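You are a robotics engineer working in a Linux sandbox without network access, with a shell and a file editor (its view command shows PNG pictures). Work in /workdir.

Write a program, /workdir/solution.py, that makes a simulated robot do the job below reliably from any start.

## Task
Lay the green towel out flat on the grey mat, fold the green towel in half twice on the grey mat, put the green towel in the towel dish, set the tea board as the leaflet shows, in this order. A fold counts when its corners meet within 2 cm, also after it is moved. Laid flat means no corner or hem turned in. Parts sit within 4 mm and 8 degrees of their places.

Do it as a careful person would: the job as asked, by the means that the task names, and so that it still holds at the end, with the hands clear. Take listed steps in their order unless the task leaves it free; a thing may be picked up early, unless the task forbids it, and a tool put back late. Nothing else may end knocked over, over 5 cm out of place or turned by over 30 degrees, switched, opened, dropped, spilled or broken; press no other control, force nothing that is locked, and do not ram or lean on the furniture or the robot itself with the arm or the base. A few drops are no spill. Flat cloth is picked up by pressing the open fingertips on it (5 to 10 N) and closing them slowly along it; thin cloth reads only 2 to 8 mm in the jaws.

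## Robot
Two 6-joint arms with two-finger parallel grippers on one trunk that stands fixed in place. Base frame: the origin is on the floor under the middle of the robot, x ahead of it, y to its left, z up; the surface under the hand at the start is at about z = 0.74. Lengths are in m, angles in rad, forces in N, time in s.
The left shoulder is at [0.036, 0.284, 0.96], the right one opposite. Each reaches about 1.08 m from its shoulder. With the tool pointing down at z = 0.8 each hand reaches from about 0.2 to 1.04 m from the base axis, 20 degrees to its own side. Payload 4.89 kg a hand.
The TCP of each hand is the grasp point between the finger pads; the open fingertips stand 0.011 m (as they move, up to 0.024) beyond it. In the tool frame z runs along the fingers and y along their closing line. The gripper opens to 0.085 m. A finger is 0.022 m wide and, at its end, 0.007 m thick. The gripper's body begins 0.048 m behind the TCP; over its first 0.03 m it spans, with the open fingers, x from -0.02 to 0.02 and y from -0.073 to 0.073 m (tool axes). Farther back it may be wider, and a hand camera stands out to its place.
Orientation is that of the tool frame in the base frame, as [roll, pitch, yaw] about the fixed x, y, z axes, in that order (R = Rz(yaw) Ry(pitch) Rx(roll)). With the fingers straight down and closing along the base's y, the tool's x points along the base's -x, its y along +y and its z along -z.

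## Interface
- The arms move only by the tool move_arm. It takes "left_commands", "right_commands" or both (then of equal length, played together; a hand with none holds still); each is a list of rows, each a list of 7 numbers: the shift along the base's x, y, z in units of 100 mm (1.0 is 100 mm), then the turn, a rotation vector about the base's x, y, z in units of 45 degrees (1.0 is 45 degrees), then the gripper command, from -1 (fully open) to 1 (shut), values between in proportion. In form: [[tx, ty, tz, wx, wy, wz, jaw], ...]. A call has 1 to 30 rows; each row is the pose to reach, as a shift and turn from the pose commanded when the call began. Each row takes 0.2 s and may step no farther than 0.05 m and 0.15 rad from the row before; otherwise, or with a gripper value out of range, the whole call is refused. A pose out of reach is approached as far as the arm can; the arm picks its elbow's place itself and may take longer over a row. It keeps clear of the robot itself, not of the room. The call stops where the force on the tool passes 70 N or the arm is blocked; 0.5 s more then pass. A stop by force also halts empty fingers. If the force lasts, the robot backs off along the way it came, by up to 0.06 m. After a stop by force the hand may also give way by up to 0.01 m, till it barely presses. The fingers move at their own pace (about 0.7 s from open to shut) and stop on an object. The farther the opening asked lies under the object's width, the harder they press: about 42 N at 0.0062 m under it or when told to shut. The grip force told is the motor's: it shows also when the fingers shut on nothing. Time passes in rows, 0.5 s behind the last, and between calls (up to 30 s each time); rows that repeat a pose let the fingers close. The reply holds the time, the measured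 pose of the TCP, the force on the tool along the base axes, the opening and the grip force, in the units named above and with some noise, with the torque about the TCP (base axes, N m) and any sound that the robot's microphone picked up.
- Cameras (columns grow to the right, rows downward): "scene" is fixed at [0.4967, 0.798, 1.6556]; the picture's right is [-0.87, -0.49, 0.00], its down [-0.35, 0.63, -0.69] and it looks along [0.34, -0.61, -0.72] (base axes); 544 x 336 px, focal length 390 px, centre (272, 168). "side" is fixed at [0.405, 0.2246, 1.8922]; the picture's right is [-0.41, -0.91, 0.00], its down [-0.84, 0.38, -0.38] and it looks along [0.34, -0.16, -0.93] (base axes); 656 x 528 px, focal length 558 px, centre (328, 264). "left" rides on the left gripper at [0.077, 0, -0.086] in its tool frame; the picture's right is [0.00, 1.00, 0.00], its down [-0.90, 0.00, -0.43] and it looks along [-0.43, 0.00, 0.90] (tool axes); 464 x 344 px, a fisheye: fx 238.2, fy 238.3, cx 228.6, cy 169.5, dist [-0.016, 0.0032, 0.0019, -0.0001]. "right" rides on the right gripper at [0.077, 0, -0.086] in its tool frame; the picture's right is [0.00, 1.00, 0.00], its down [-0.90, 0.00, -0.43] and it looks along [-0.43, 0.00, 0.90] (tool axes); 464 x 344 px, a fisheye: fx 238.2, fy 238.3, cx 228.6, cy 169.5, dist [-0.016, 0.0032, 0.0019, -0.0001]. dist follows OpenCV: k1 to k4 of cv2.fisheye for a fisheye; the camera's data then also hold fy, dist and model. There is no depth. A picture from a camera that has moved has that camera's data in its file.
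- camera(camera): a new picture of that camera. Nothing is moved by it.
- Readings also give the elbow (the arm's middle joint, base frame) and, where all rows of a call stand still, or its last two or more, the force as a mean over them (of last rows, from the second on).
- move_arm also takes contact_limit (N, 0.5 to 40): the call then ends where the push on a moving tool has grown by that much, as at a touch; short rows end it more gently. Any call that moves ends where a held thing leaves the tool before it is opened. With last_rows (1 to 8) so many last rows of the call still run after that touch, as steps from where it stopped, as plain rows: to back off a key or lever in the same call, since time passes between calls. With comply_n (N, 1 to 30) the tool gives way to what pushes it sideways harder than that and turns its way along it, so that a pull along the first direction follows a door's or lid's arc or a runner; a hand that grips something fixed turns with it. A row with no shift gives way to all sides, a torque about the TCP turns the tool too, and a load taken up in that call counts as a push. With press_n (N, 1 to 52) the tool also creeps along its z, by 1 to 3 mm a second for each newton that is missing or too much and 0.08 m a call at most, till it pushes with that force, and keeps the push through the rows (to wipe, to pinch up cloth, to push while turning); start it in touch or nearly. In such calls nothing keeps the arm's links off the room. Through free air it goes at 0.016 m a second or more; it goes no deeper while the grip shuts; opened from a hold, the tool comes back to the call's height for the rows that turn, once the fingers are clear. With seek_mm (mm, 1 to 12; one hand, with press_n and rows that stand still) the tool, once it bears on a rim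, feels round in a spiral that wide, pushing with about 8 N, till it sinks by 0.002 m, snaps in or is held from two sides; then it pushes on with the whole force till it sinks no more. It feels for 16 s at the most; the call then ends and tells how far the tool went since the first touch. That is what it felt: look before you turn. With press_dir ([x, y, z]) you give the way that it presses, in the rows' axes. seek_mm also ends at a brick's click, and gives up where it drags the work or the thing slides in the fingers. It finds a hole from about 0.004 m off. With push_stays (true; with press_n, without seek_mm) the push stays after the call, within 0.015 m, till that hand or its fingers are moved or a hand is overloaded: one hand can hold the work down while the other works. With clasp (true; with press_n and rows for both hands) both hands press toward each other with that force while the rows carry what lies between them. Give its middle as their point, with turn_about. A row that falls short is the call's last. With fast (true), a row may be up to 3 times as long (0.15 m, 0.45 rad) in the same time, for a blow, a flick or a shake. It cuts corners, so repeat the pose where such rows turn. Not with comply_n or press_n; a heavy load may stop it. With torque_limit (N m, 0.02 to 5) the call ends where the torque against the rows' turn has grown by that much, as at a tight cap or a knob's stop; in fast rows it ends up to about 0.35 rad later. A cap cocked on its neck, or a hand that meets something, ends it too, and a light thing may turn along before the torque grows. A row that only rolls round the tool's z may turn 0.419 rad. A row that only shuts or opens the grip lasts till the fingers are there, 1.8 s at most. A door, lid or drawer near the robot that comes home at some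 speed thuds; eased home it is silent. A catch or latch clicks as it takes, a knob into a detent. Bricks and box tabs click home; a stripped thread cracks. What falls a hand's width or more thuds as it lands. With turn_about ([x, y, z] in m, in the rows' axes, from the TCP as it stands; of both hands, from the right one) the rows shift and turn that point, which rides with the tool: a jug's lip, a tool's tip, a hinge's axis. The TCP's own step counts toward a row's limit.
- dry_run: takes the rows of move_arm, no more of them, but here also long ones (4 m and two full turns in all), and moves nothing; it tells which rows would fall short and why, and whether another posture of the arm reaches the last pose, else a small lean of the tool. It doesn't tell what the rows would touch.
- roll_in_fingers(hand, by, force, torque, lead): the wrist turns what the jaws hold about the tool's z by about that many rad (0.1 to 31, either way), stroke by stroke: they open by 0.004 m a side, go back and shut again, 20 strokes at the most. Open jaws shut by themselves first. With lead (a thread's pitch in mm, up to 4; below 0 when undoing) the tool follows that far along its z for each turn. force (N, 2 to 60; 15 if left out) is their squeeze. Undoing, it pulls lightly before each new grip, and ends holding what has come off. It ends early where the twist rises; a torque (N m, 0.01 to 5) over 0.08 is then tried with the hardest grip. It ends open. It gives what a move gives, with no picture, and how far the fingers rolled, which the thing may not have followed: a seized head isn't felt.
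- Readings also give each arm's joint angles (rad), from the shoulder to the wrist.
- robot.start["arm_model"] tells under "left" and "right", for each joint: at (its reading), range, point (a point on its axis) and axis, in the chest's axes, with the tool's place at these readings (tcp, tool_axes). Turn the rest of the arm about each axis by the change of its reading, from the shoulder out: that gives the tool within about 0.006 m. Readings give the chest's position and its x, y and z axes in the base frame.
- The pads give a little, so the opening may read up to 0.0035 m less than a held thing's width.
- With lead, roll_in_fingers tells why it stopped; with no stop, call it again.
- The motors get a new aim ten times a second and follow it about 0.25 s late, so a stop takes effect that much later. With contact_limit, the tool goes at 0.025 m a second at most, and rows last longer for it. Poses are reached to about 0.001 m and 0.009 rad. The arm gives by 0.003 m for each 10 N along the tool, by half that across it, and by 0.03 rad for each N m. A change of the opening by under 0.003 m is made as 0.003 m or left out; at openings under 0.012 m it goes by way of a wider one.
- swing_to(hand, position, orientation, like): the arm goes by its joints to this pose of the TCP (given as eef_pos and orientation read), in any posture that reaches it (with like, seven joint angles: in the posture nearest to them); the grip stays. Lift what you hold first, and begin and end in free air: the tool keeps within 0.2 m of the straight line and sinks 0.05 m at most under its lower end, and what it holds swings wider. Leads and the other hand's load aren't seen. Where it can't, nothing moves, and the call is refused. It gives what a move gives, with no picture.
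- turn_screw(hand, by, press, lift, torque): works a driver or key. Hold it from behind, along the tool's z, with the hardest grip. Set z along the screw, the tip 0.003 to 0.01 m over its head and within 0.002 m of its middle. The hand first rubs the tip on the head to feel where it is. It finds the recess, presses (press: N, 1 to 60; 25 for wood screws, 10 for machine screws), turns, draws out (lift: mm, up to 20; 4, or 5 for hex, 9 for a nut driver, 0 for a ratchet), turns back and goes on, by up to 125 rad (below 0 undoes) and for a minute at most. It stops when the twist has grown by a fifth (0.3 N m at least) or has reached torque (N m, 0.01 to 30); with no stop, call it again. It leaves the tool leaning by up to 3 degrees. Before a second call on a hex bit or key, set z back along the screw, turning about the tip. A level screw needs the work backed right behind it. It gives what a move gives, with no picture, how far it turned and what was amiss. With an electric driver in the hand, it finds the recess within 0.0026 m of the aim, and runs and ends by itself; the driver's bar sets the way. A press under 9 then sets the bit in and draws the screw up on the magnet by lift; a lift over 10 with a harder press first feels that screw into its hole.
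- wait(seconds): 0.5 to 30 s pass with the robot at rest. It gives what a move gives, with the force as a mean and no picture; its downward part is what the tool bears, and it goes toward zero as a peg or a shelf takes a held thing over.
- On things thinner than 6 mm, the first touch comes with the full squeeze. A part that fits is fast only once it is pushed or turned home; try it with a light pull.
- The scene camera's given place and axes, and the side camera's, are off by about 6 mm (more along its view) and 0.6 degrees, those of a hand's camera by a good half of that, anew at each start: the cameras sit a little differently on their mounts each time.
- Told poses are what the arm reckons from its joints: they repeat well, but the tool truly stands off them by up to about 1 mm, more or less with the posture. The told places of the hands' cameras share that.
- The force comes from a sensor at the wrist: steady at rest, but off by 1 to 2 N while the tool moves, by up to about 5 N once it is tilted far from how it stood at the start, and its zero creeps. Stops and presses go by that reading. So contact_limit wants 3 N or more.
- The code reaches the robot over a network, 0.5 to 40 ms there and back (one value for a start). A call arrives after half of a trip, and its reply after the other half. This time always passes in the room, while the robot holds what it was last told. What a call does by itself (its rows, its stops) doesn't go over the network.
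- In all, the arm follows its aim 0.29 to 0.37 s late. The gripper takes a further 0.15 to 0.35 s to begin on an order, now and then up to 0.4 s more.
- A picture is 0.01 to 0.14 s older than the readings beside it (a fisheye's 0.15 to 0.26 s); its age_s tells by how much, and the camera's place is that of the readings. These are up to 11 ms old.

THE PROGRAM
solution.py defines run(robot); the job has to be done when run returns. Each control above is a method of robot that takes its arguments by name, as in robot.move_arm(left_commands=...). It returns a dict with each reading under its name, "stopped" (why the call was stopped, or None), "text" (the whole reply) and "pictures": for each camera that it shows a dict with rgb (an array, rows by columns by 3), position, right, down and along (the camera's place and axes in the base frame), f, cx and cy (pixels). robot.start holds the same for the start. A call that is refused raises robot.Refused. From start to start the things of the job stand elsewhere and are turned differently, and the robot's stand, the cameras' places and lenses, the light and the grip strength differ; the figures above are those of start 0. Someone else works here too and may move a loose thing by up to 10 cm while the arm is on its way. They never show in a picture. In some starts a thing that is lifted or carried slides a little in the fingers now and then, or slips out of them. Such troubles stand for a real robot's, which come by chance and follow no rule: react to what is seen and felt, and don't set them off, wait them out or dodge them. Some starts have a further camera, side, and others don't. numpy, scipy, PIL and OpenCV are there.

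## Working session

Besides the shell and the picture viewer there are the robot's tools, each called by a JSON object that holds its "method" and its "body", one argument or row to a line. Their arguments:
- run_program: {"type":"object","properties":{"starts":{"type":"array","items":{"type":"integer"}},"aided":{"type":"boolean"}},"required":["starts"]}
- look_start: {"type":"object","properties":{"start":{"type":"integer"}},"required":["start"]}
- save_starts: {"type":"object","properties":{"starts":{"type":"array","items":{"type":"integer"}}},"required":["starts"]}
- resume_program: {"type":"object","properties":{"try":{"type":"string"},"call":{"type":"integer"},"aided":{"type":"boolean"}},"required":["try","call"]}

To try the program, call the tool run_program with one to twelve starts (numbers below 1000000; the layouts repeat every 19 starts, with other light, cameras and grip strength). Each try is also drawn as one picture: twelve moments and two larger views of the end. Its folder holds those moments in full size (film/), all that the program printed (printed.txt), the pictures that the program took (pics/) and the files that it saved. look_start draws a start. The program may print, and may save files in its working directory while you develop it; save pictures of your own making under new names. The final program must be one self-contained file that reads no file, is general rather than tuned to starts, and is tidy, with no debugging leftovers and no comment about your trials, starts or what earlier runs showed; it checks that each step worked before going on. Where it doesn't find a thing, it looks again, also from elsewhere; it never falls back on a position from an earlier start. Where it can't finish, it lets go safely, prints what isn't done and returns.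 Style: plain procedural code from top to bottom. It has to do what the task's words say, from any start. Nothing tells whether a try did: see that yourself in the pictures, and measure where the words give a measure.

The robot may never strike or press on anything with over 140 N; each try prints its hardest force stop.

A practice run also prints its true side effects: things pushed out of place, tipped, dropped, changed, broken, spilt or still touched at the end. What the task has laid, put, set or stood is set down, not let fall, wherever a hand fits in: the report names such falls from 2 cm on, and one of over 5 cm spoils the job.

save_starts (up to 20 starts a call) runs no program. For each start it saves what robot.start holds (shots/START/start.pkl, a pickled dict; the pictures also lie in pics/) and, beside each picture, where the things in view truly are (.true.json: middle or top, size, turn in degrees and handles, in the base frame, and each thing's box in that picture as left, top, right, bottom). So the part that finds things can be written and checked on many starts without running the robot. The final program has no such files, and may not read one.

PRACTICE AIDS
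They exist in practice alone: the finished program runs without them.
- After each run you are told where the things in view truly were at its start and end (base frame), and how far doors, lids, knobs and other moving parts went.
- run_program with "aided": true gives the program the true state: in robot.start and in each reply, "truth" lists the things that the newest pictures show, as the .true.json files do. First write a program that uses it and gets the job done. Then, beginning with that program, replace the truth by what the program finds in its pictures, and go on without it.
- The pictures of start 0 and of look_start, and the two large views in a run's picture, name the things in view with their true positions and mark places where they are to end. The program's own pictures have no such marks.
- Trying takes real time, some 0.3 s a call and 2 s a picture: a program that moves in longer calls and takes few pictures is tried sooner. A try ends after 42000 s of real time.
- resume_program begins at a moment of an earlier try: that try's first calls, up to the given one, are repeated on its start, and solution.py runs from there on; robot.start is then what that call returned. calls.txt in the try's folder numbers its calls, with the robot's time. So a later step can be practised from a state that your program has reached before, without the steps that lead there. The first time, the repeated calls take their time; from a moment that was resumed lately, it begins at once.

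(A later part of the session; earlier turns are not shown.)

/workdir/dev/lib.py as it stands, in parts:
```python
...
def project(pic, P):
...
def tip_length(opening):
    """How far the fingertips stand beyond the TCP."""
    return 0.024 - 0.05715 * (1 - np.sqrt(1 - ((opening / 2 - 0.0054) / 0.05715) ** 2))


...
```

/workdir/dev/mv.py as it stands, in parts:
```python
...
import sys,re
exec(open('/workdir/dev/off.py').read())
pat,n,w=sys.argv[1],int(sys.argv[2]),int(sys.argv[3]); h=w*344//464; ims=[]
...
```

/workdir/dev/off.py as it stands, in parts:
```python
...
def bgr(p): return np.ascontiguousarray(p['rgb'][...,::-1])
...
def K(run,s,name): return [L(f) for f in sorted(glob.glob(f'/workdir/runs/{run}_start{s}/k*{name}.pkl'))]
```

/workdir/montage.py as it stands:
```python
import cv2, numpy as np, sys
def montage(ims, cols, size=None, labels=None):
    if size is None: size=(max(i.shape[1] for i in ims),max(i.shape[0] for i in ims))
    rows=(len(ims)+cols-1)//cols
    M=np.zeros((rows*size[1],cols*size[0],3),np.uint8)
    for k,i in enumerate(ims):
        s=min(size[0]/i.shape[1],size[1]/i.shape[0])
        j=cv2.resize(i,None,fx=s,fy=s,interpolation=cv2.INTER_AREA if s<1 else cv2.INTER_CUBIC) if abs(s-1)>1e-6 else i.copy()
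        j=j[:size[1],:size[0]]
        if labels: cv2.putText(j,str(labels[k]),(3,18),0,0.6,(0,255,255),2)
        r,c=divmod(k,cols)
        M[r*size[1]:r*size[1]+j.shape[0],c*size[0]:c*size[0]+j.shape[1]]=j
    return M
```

View /workdir/v/a.png

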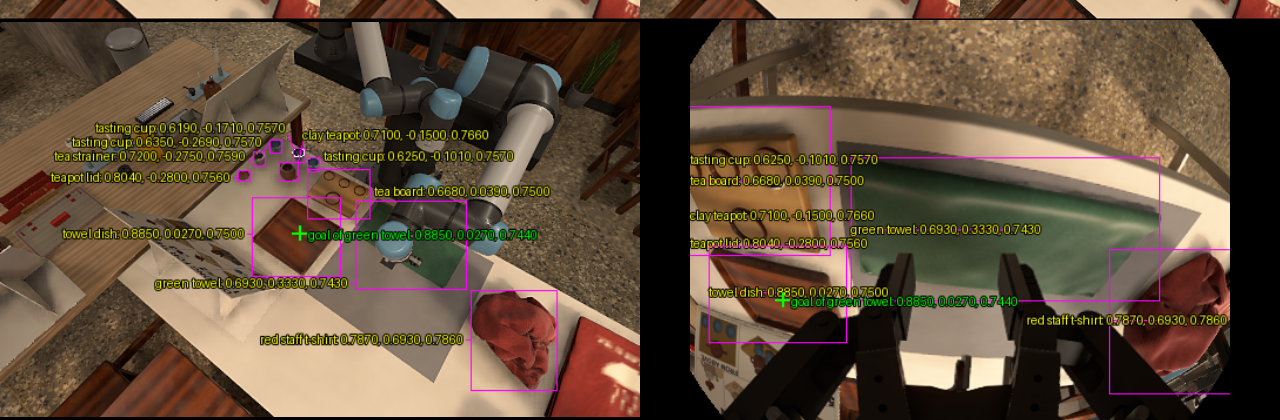

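```bash
cd /workdir; rm -f v/a.png; python3 - <<'E'
exec(open('/workdir/dev/off.py').read())
ims=[]
for s in (1,13,7,16,3,4,9,12):
    p=K('061',s,'left_pressed')[0]; P,R=p['tcp']['right']; PL,RL=p['tcp']['left']
    tip=P+R[:,2]*tip_length(.06)
    print(s,'R tip',tip.round(4),'z',R[:,2].round(3),'y',R[:,1].round(3),'L tip',(PL+RL[:,2]*tip_length(.06)).round(4))
    u,v=project(p,tip).astype(int)
    c=cv2.getRectSubPix(bgr(p),(130,80),(float(u),float(v-10))).astype(np.float32)
    c=cv2.resize(np.clip((c/255)**.6*290,0,255).astype(np.uint8),None,fx=3,fy=3,interpolation=cv2.INTER_CUBIC); cv2.putText(c,str(s),(3,16),0,.6,(0,255,255)); ims.append(c)
cv2.imwrite('v/a.png',np.vstack([np.hstack(ims[:4]),np.hstack(ims[4:])]))
E
```

```text
1 R tip [0.6323 0.2485 0.7429] z [ 0.005  0.007 -1.   ] y [ 1.    -0.004  0.005] L tip [0.6335 0.5288 0.7431]
13 R tip [0.6321 0.2021 0.7432] z [ 0.004 -0.005 -1.   ] y [ 1.    -0.005  0.004] L tip [0.6321 0.4801 0.7441]
7 R tip [0.6318 0.3018 0.7441] z [ 0.007  0.061 -0.998] y [ 1.    -0.004  0.007] L tip [0.6319 0.5775 0.7433]
16 R tip [0.6327 0.1501 0.7451] z [ 0.006  0.01  -1.   ] y [ 1.    -0.007  0.006] L tip [0.6325 0.4307 0.7431]
3 R tip [0.6327 0.2003 0.7428] z [ 0.006 -0.003 -1.   ] y [ 1.    -0.004  0.006] L tip [0.6325 0.4774 0.7429]
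4 R tip [0.6308 0.2298 0.7433] z [ 0.011  0.002 -1.   ] y [1.    0.001 0.011] L tip [0.6313 0.5107 0.7438]
9 R tip [0.6331 0.2505 0.7431] z [ 0.004 -0.003 -1.   ] y [ 1.    -0.004  0.004] L tip [0.6334 0.5299 0.7439]
12 R tip [0.6328 0.2849 0.7433] z [ 0.009 -0.005 -1.   ] y [ 1.    -0.007  0.009] L tip [0.6324 0.5651 0.7438]
```

View /workdir/v/a.png

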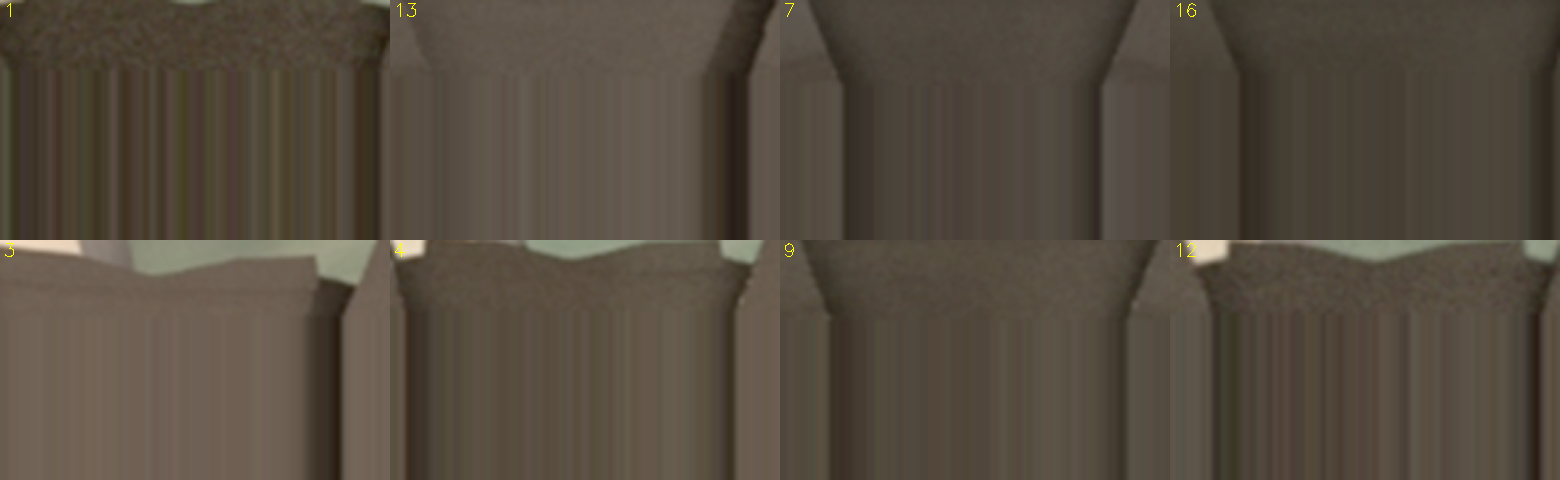

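```bash
cd /workdir && cat mk.sh && wc -l dev/*.py && cat dev/lib.py
```

```text
#!/bin/bash
cd /workdir; cat dev/lib.py dev/see.py dev/dbg.py "$@" > solution.py; python3 -m py_compile solution.py
   33 dev/dbg.py
   26 dev/e11.py
   10 dev/e12.py
   25 dev/e13.py
   27 dev/e14.py
   12 dev/e19.py
   21 dev/evtip.py
  116 dev/f5.py
   53 dev/fake.py
  314 dev/fl.py
  270 dev/lib.py
   14 dev/mv.py
   50 dev/off.py
    6 dev/pv.py
  204 dev/see.py
   15 dev/sm.py
    5 dev/st.py
   16 dev/state.py
   34 dev/stub.py
   12 dev/sv.py
   11 dev/zoom.py
 1274 total
import re

import numpy as np
import cv2
from scipy import ndimage, optimize
from scipy.spatial.transform import Rotation as Rot

HANDS = ("left", "right")
DOWN = np.diag([-1.0, 1.0, -1.0])
UP = np.array([0.0, 0.0, 1.0])
TOP = 0.741
MAT = 0.42
DISH = 0.205
TOWEL = 0.317
BOARD = (0.176, 0.138)
S = {}


class Trouble(Exception):
    """A step did not go as it should."""


def V(*a):
    return np.array(a, float)


def flat(a):
    return V(np.cos(a), np.sin(a), 0)


def lifted(p, z=0.0):
    return V(p[0], p[1], z)


def angle(v):
    return np.arctan2(v[1], v[0])


def wrap(a):
    return (a + np.pi) % (2 * np.pi) - np.pi


def unit(v):
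    v = np.asarray(v, float)
    return v / (np.linalg.norm(v) + 1e-12)


def turn(axis, angle):
    return Rot.from_rotvec(unit(axis) * angle).as_matrix()


def tool(yaw=0.0, lean=0.0, toward=0.0):
    """Fingers down, turned by yaw, then leaned so that they point toward that heading."""
    return turn([np.sin(toward), -np.cos(toward), 0], lean) @ turn([0, 0, 1], yaw) @ DOWN


def begin(robot):
    S.update(robot=robot, now=robot.start, jaw={}, fix={h: np.zeros(6) for h in HANDS})
    for h in HANDS:
        w = robot.start[h + "_gripper_width"]
        S["jaw"][h] = 0.0 if w < 0.015 else w


def pose(h):
    r = S["now"]
    return np.array(r[h + "_eef_pos"]), Rot.from_euler("xyz", r[h + "_orientation"]).as_matrix()


def note(r):
    S["now"] = r
    return r


def rows_for(h, path):
    p0, R0 = pose(h)
    return [[*((p - p0) / 0.1), *(Rot.from_matrix(R @ R0.T).as_rotvec() / (np.pi / 4)),
             float(np.clip(1 - 2 * w / 0.085, -1, 1))] for p, R, w in path]


def between(h, a, b, t, twist=0.0):
    rv = Rot.from_matrix(b[1] @ a[1].T).as_rotvec()
    return (a[0] + (b[0] - a[0]) * t, Rot.from_rotvec(rv * t).as_matrix() @ a[1] @ turn([0, 0, 1], twist * t),
            a[2] + (b[2] - a[2]) * t)


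def unwinding(h, a, b):
    """The whole turn about the tool's z, if any, that keeps the last joint off its stop between two poses."""
    rolls = [links(h, *between(h, a, b, t)[:2])["roll"] for t in np.linspace(0, 1, 9)]
    return np.unwrap(rolls)[-1] - rolls[-1]


def move(left=None, right=None, step=0.045, spin=0.14, hold=0, **opts):
    """Each hand gets a list of waypoints (p, R, opening); None entries keep the last."""
    goals = {h: g for h, g in (("left", left), ("right", right)) if g is not None}
    goals = {h: (g if isinstance(g, list) else [g]) for h, g in goals.items()}
    last = {h: (*pose(h), S["jaw"][h]) for h in goals}
    paths = {h: [] for h in goals}
    for k in range(max(map(len, goals.values()))):
        nxt, twist, n = {}, {}, 1
        for h, g in goals.items():
            w = tuple(g[min(k, len(g) - 1)]) + (None,) * 3
            nxt[h] = tuple(last[h][i] if w[i] is None else w[i] for i in range(3))
            twist[h] = unwinding(h, last[h], nxt[h])
            turned = between(h, last[h], nxt[h], 0.01, twist[h])[1] @ last[h][1].T
            n = max(n, np.linalg.norm(nxt[h][0] - last[h][0]) / step, 100 * Rot.from_matrix(turned).magnitude() / spin)
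        n = int(np.ceil(n))
        for h in goals:
            paths[h] += [between(h, last[h], nxt[h], t, twist[h]) for t in np.arange(1, n + 1) / n]
        last = nxt
    for h in goals:
        paths[h] += [paths[h][-1]] * hold
    for h in goals:
        for p, R, _ in paths[h]:
            if not feasible(h, p, R, -0.003):
                log("INFEASIBLE", h, p.round(3), {k: np.round(v, 3).tolist() for k, v in links(h, p, R).items() if k not in ("elbow", "across")})
                raise Trouble("a place is out of the " + h + " arm's reach")
    for first in range(0, len(paths[h]), 30):
        rows = {h: paths[h][first:first + 30] for h in goals}
        r = note(S["robot"].move_arm(**{h + "_commands": rows_for(h, rows[h]) for h in goals}, **opts))
        why = r["stopped"] or ""
        row = re.search(r"row (\d+)", why)
        last = (int(row[1]) if row else len(rows[h])) - 1
        S["jaw"].update({h: rows[h][last][2] for h in goals})
        if "left the tool" in why:
            say("flicker")
            return move(**{h: paths[h][first + last:] for h in goals}, step=step, spin=spin, **opts)
        if why and "contact_limit" in opts:
            break
        if why or "out of reach" in r["text"]:
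            say("STOPPED")
            raise Trouble(why or "an arm fell short")
    return r


def go(h, *way, **opts):
    return move(**{h: list(way)}, **opts)


def shot(h, name=""):
    return corrected(S["robot"].camera(camera=h)["pictures"][h], S["fix"][h])


def axes(pic):
    return np.array([pic["right"], pic["down"], pic["along"]], float)


def project(pic, P):
    q = (np.asarray(P, float) - pic["position"]) @ axes(pic).T
    if "dist" not in pic:
        return q[..., :2] / np.maximum(q[..., 2:], 1e-6) * pic["f"] + [pic["cx"], pic["cy"]]
    r = np.hypot(q[..., 0], q[..., 1]) + 1e-12
    t = np.arctan2(r, q[..., 2])
    d = t * (1 + sum(k * t ** (2 * i + 2) for i, k in enumerate(pic["dist"]))) / r
    return q[..., :2] * d[..., None] * [pic["f"], pic["fy"]] + [pic["cx"], pic["cy"]]


def rays(pic, uv):
    m = (np.asarray(uv, float) - [pic["cx"], pic["cy"]]) / [pic["f"], pic.get("fy", pic["f"])]
    if "dist" not in pic:
        q = np.concatenate([m, np.ones_like(m[..., :1])], -1)
    else:
        d = np.linalg.norm(m, axis=-1, keepdims=True) + 1e-12
        t = d
        for _ in range(5):
            t = d / (1 + sum(k * t ** (2 * i + 2) for i, k in enumerate(pic["dist"])))
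        q = np.concatenate([m / d * np.sin(t), np.cos(t)], -1)
    q = q @ axes(pic)
    return q / np.linalg.norm(q, axis=-1, keepdims=True)


def on_plane(pic, uv, z):
    d = rays(pic, uv)
    return pic["position"] + d * ((z - pic["position"][2]) / d[..., 2:])


def links(h, p, R):
    """Elbow, forearm end and wrist centre for a tool pose, the reach to spare and the last joint's turn."""
    model = S["robot"].start["arm_model"][h]
    base = np.array(model["point"][0]) + S["robot"].start["chest position"]
    side = 1.0 if h == "right" else -1.0
    wrist = p - 0.242 * R[:, 2]
    d = wrist - base
    a = np.arctan2(d[1], d[0]) - side * np.arcsin(min(1.0, 0.134 / np.hypot(d[0], d[1])))
    out, across = np.array([np.cos(a), np.sin(a), 0]), np.array([-np.sin(a), np.cos(a), 0])
    u = unit(np.cross(R[:, 2], across))
    end = wrist - 0.1 * u - side * 0.134 * across
    r, z = (end - base) @ out, (end - base)[2]
    far = np.hypot(r, z)
    rise = np.arctan2(z, r) + np.arccos(np.clip((far ** 2 + 0.425 ** 2 - 0.392 ** 2) / (0.85 * far), -1, 1))
    elbow = base + 0.425 * (np.cos(rise) * out + [0, 0, np.sin(rise)])
    bend = np.arctan2(u[2], u @ out) - np.arctan2((end - elbow)[2], (end - elbow) @ out)
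    return dict(elbow=elbow, end=end, wrist=wrist, across=side * across, spare=0.817 - far, bend=bend,
                roll=np.arctan2(-R[:, 1] @ u, -R[:, 0] @ u), skew=abs(R[:, 2] @ across))


def feasible(h, p, R, spare=0.015):
    k = links(h, p, R)
    clear = all(k[j][2] > 0.872 - max(0, 0.565 - k[j][0]) for j in ("end", "wrist"))
    return clear and k["spare"] > spare and k["skew"] < 0.93 and abs(k["roll"]) < 3.03 and k["bend"] < 3.12 - 3 * spare


def width(h):
    return S["now"][h + "_gripper_width"]


def heading(h, p):
    """The direction in which the arm stretches to reach p."""
    base = np.array(S["robot"].start["arm_model"][h]["point"][0]) + S["robot"].start["chest position"]
    d = (p - base)[:2]
    return angle(d) + (1 if h == "left" else -1) * np.arcsin(0.134 / np.linalg.norm(d))


def point(head, lean, roll=0.0):
    """Fingers leaned from straight down toward a heading, then rolled about their own line."""
    return tool(head, lean, head) @ turn(UP, roll)


def upright(h, p, yaw, level=0.62, spare=0.016, least=0.0):
    """Fingers down and turned by yaw; leaned only as far as the reach needs, up to level about their closing line."""
    out = flat(heading(h, p))
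    side = flat(yaw) * (1 if flat(yaw) @ out > 0 else -1)
    for k in np.arange(least, 1.2, 0.02):
        R = turn(np.cross(out, UP), max(0, k - level)) @ tool(yaw, min(k, level), angle(side))
        if links(h, over(p, R, 0.0), R)["spare"] > spare:
            break
    return R


def tip_length(opening):
    """How far the fingertips stand beyond the TCP."""
    return 0.024 - 0.05715 * (1 - np.sqrt(1 - ((opening / 2 - 0.0054) / 0.05715) ** 2))


def fingertips(h):
    p, R = pose(h)
    return p + R[:, 2] * tip_length(min(width(h), 0.085))


def over(p, R, opening):
    """The TCP's place at which the lowest point between the fingertips is at p."""
    return p - R[:, 2] * tip_length(opening) - R[:, 0] * 0.011 * np.clip(-R[2, 0] * 10, -1, 1)


def resting(p, R, opening=0.0):
    """The waypoint that brings the lower fingertip to p's height."""
    return over(p + UP * abs(R[2, 1]) * (opening / 2 + 0.007), R, opening), R, opening


def tips(h, p, yaw, opening=0.0, **leaning):
    """The waypoint that brings the fingertips to p, as upright as the reach allows."""
    return resting(p, upright(h, p, yaw, **leaning), opening)


def at_height(h, z):
    """The waypoint straight over or under the hand at that height, drawn in as far as the reach needs."""
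    p, R = pose(h)
    p = lifted(p, z)
    while links(h, p, R)["spare"] < 0.005:
        p = p - 0.004 * flat(heading(h, p))
    return (p,)


def above(h, z):
    return at_height(h, max(pose(h)[0][2], z))


def wrench(h):
    """The force on the tool, and the torque about the middle between the fingertips."""
    force, torque = (V(*S["now"][h + key]) for key in ("_wrist_force", "_torque"))
    return force, torque - np.cross(fingertips(h) - pose(h)[0], force)
```

```bash
cd /workdir && cat dev/see.py
```

```text
def plan_view(pic, centre, half, z, res=0.001):
    """The picture laid onto the plane z: columns run along x and rows along y, from centre - half."""
    ticks = np.arange(-half, half, res)
    X, Y = np.meshgrid(centre[0] + ticks, centre[1] + ticks)
    uv = project(pic, np.stack([X, Y, np.full_like(X, z)], -1)).astype(np.float32)
    return cv2.remap(pic["rgb"].astype(np.float32), uv[..., 0], uv[..., 1], cv2.INTER_LINEAR)


def sample(image, uv):
    """The image's values at these pixel places; zero outside it."""
    at = [uv[..., 1], uv[..., 0]]
    if image.ndim == 2:
        return ndimage.map_coordinates(image.astype(np.float32), at, order=1)
    return np.stack([sample(image[..., k], uv) for k in range(3)], -1)


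def balanced(view):
    """Colours relative to the pale table top, which makes up the brightest part of a plan view."""
    light = view.sum(-1)
    low, high = np.percentile(light[light > 30], [85, 97])
    return view / np.median(view[(light >= low) & (light <= high)], 0)


def find_rectangle(mask, centre, half, res, size, yaws):
    """Middle, yaw and fit (up to 1) of the rectangle of that size that the mask fills best while it leaves its rim free."""
    reach = int((np.hypot(*size) / 2 + 0.02) / res)
    X, Y = np.meshgrid(*[np.arange(-reach, reach + 1) * res] * 2)
    best = (None, 0.0, -1.0)
    for yaw in yaws:
        out = np.maximum(abs(X * np.cos(yaw) + Y * np.sin(yaw)) - size[0] / 2, abs(Y * np.cos(yaw) - X * np.sin(yaw)) - size[1] / 2)
        parts = ((out < 0, 0.5), ((out < 0) & (out > -0.014), 0.5), ((out >= 0) & (out < 0.014), -0.7))
        kernel = sum(part * weight / part.sum() for part, weight in parts)
        _, fit, _, at = cv2.minMaxLoc(cv2.filter2D(mask.astype(np.float32), -1, kernel, borderType=cv2.BORDER_CONSTANT))
        if fit > best[2]:
            best = (V(*(np.array(at) * res + centre[:2] - half), 0), yaw, fit)
    return best


def find_mat(pic, centre):
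    r, g, b = np.moveaxis(balanced(plan_view(pic, centre, 0.55, TOP, 0.004)), -1, 0)
    grey = (g > 0.3) & (g < 0.8) & (b > 0.97 * r) & (b < 1.35 * r) & (abs(g - r) < 0.12 * g)
    middle, yaw, fit = find_rectangle(grey, centre, 0.55, 0.004, (MAT, MAT), np.arange(-0.2, 0.21, 0.04))
    log("mat", middle, yaw, fit)
    return (middle, yaw) if fit > 0.4 else None


def find_dish(pic, centre):
    r, g, b = np.moveaxis(balanced(plan_view(pic, centre, 0.3, TOP + 0.017, 0.002)), -1, 0)
    wood = (r > 1.12 * g) & (r < 2.4 * g) & (b < 1.1 * g) & (g < 0.42)
    middle, yaw, fit = find_rectangle(wood, centre, 0.3, 0.002, (DISH, DISH), np.arange(-0.78, 0.78, 0.03))
    log("dish", middle, yaw, fit)
    return (middle, yaw) if fit > 0.45 else None


def find_board(pic, centre):
    r, g, b = np.moveaxis(balanced(plan_view(pic, centre, 0.3, TOP + 0.017, 0.002)), -1, 0)
    wood = (r > 1.1 * g) & (b < 0.78 * g) & (g > 0.35)
    middle, yaw, fit = find_rectangle(wood, centre, 0.3, 0.002, BOARD, np.arange(0, np.pi, 0.04))
    log("board", middle, yaw, fit)
    return (middle, yaw) if fit > 0.4 else None


def mat_edges(pic, middle, yaw, search):
    """Pixels on the mat's four edges, with the number of the edge that each lies on."""
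    found = []
    across = np.arange(-search, search, 0.0005)
    for k in range(4):
        out = flat(yaw + k * np.pi / 2)
        points = (lifted(middle, TOP) + np.linspace(-0.19, 0.19, 40)[:, None, None] * np.cross(UP, out)
                  + (MAT / 2 + across)[:, None] * out)
        pixels = project(pic, points)
        for uv, rgb in zip(pixels, sample(pic["rgb"], pixels)):
            light = rgb.mean(1)
            dark, pale = rgb[:8].mean(0) + 1, rgb[-8:].mean(0) + 1
            ratio = dark / pale
            if 0.45 < ratio.mean() < 0.8 and np.ptp(ratio) < 0.12 and light.min() > 0.85 * dark.mean() > 30:
                i = np.argmax(ndimage.gaussian_filter1d(light, 3, order=1))
                if 8 < i < len(across) - 9:
                    found.append((*uv[i], k))
    return np.array(found).reshape(-1, 3)


def corrected(pic, fix):
    """The picture with its camera shifted and turned on its mount."""
    right, down, along = Rot.from_rotvec(fix[3:6]).as_matrix() @ axes(pic)
    return dict(pic, position=pic["position"] + fix[:3] @ axes(pic), right=right, down=down, along=along)


def calibrate(pics, middle, yaw):
    """How a hand's camera sits on its mount and where the mat lies, from views of the mat's edges."""
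    x = np.r_[np.zeros(6), middle[:2], yaw, MAT / 2]
    for search in (0.022, 0.012):
        edges = [mat_edges(corrected(pic, x), x[6:8], x[8], search) for pic in pics]

        def errors(x):
            out = [x[:3] / 0.003, x[3:6] / 0.006, [(x[9] - MAT / 2) / 0.001]]
            for pic, e in zip(pics, edges):
                points = on_plane(corrected(pic, x), e[:, :2], TOP)
                normal = np.stack([np.cos(x[8] + e[:, 2] * np.pi / 2), np.sin(x[8] + e[:, 2] * np.pi / 2)], 1)
                far = np.linalg.norm(points - pic["position"], axis=1)
                out.append((((points[:, :2] - x[6:8]) * normal).sum(1) - x[9]) / (0.002 * far))
            return np.concatenate(out)

        x = optimize.least_squares(errors, x, loss="cauchy", x_scale=0.003).x
    log("calibrated", (x[:6] * 1000).round(1), x[6:].round(4), [len(e) for e in edges], np.median(abs(errors(x))).round(2))
    return x[:6], V(x[6], x[7], 0), x[8]


def greenness(rgb):
    r, g, b = np.moveaxis(np.asarray(rgb, np.float32), -1, 0)
    return np.minimum(g - r, g - b) / (g + r + 8)


def towel_mask(pic, centre, half, z):
    """The largest green patch of a plan view."""
    mask = greenness(cv2.GaussianBlur(plan_view(pic, centre, half, z), (0, 0), 1.2)) > 0.015
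    labels, count = ndimage.label(ndimage.binary_opening(mask, np.ones((3, 3))))
    sizes = np.bincount(labels.ravel())[1:]
    return ndimage.binary_fill_holes(labels == 1 + np.argmax(sizes)) if count and sizes.max() > 4000 else None


def outline(pic, centre, z=TOP + 0.002, half=0.36):
    """The towel's outline on the table as points 1 mm apart, anticlockwise."""
    mask = towel_mask(pic, centre, half, z)
    if mask is None:
        return None
    c = cv2.findContours(mask.astype(np.uint8), cv2.RETR_EXTERNAL, cv2.CHAIN_APPROX_NONE)[0][0][:, 0].astype(float)
    if cv2.contourArea(c.astype(np.float32), True) < 0:
        c = c[::-1]
    c = np.mean([np.roll(c, k, 0) for k in range(-2, 3)], 0)
    s = np.r_[0, np.cumsum(np.linalg.norm(np.roll(c, -1, 0) - c, axis=1))]
    c = np.stack([np.interp(np.arange(0, s[-1]), s[:-1], c[:, k], period=s[-1]) for k in (0, 1)], 1)
    return c * 0.001 + np.asarray(centre)[:2] - half


def line(points):
    """Middle and direction (from the first to the last point) of a straight line through the points."""
    m = points.mean(0)
    d = np.linalg.svd(points - m, full_matrices=False)[2][0]
    return m, d * np.sign(d @ (points[-1] - points[0]))


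def meet(a, b):
    t = np.linalg.solve(np.c_[a[1], -b[1]], b[0] - a[0])
    return a[0] + a[1] * t[0]


def vertices(rim, arm=45):
    """Outward corners of an outline: place, the directions of both sides away from it, and their angle."""
    a, b = rim - np.roll(rim, 14, 0), np.roll(rim, -14, 0) - rim
    bend = np.arctan2(a[:, 0] * b[:, 1] - a[:, 1] * b[:, 0], (a * b).sum(1))
    peak = np.max([np.roll(bend, k) for k in range(-14, 15)], 0)
    out = []
    for i in np.flatnonzero((bend == peak) & (bend > 0.5)):
        before, after = (line(rim[(i + k * np.arange(8, arm)) % len(rim)]) for k in (-1, 1))
        opening = np.arccos(np.clip(before[1] @ after[1], -1, 1))
        p = meet(before, after) if 0.3 < opening < 2.6 else rim[i]
        out.append(dict(p=lifted(p), before=lifted(before[1]), after=lifted(after[1]), angle=opening))
    return out


def box(rim):
    """Corners of the rectangle that fits an outline: near right, far right, far left, near left."""
    yaw = np.radians((cv2.minAreaRect((rim * 1000).astype(np.float32))[2] + 45) % 90 - 45)
    sides = []
    for k in range(4):
        out = flat(yaw + (k - 1) * np.pi / 2)[:2]
        depth, along = rim @ out, rim @ [-out[1], out[0]]
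        near = (depth > depth.max() - 0.03) & (along > along.min() + 0.025) & (along < along.max() - 0.025)
        sides.append((out * (np.median(depth[near]) if near.any() else depth.max()), V(-out[1], out[0])))
    return np.array([lifted(meet(sides[k - 1], sides[k])) for k in range(4)])


def extremes(rim):
    """The outline's own four corners, in the order of box."""
    corners = box(rim)
    ahead = angle(corners[1] - corners[0])
    return np.array([lifted(rim[np.argmax(rim @ flat(ahead + (k - 1.5) * np.pi / 2)[:2])]) for k in range(4)])


def hanging_tip(pics, top):
    """The lowest tip of the towel that hangs from top: the lowest part of the space that is green in all views."""
    ticks = np.arange(-0.15, 0.15, 0.004)
    grid = top + np.stack(np.meshgrid(ticks, ticks, -np.arange(0.04, 0.5, 0.004), indexing="ij"), -1)
    solid = np.ones(grid.shape[:3], bool)
    core = solid.copy()
    for pic in pics:
        rgb = cv2.GaussianBlur(pic["rgb"].astype(np.float32), (0, 0), 0.8)
        r, g, b = np.moveaxis(rgb / np.median((rgb + 1) / (rgb[..., 1:2] + 1), (0, 1)), -1, 0)
        faint = np.minimum(2 * g - r - b, 2 * np.minimum(g - r, g - b) + 0.05 * g) > 0.05 * g + 0.25
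        sure = ndimage.binary_opening(faint & (2 * g - r - b > 0.25 * g + 1), np.ones((3, 3)))
        faint = ndimage.binary_dilation(ndimage.binary_closing(faint, np.ones((5, 5))), iterations=2)
        core[core] = sample(sure, project(pic, grid[core])) > 0.5
        solid[solid] = sample(faint, project(pic, grid[solid])) > 0.4
    labels, count = ndimage.label(core, np.ones((3, 3, 3)))
    sizes = np.bincount(labels.ravel())[1:]
    if not count or sizes.max() < 100:
        return None
    core = np.isin(labels, 1 + np.flatnonzero(sizes > 0.1 * sizes.max()))
    points = grid[ndimage.binary_dilation(core, np.ones((3, 3, 3)), 12, solid)]
    low = points[np.argsort(points[:, 2])[:3]].mean(0)
    return lifted(points[(points[:, 2] < low[2] + 0.011) & (np.linalg.norm(points - low, axis=1) < 0.03)].mean(0), low[2])
```

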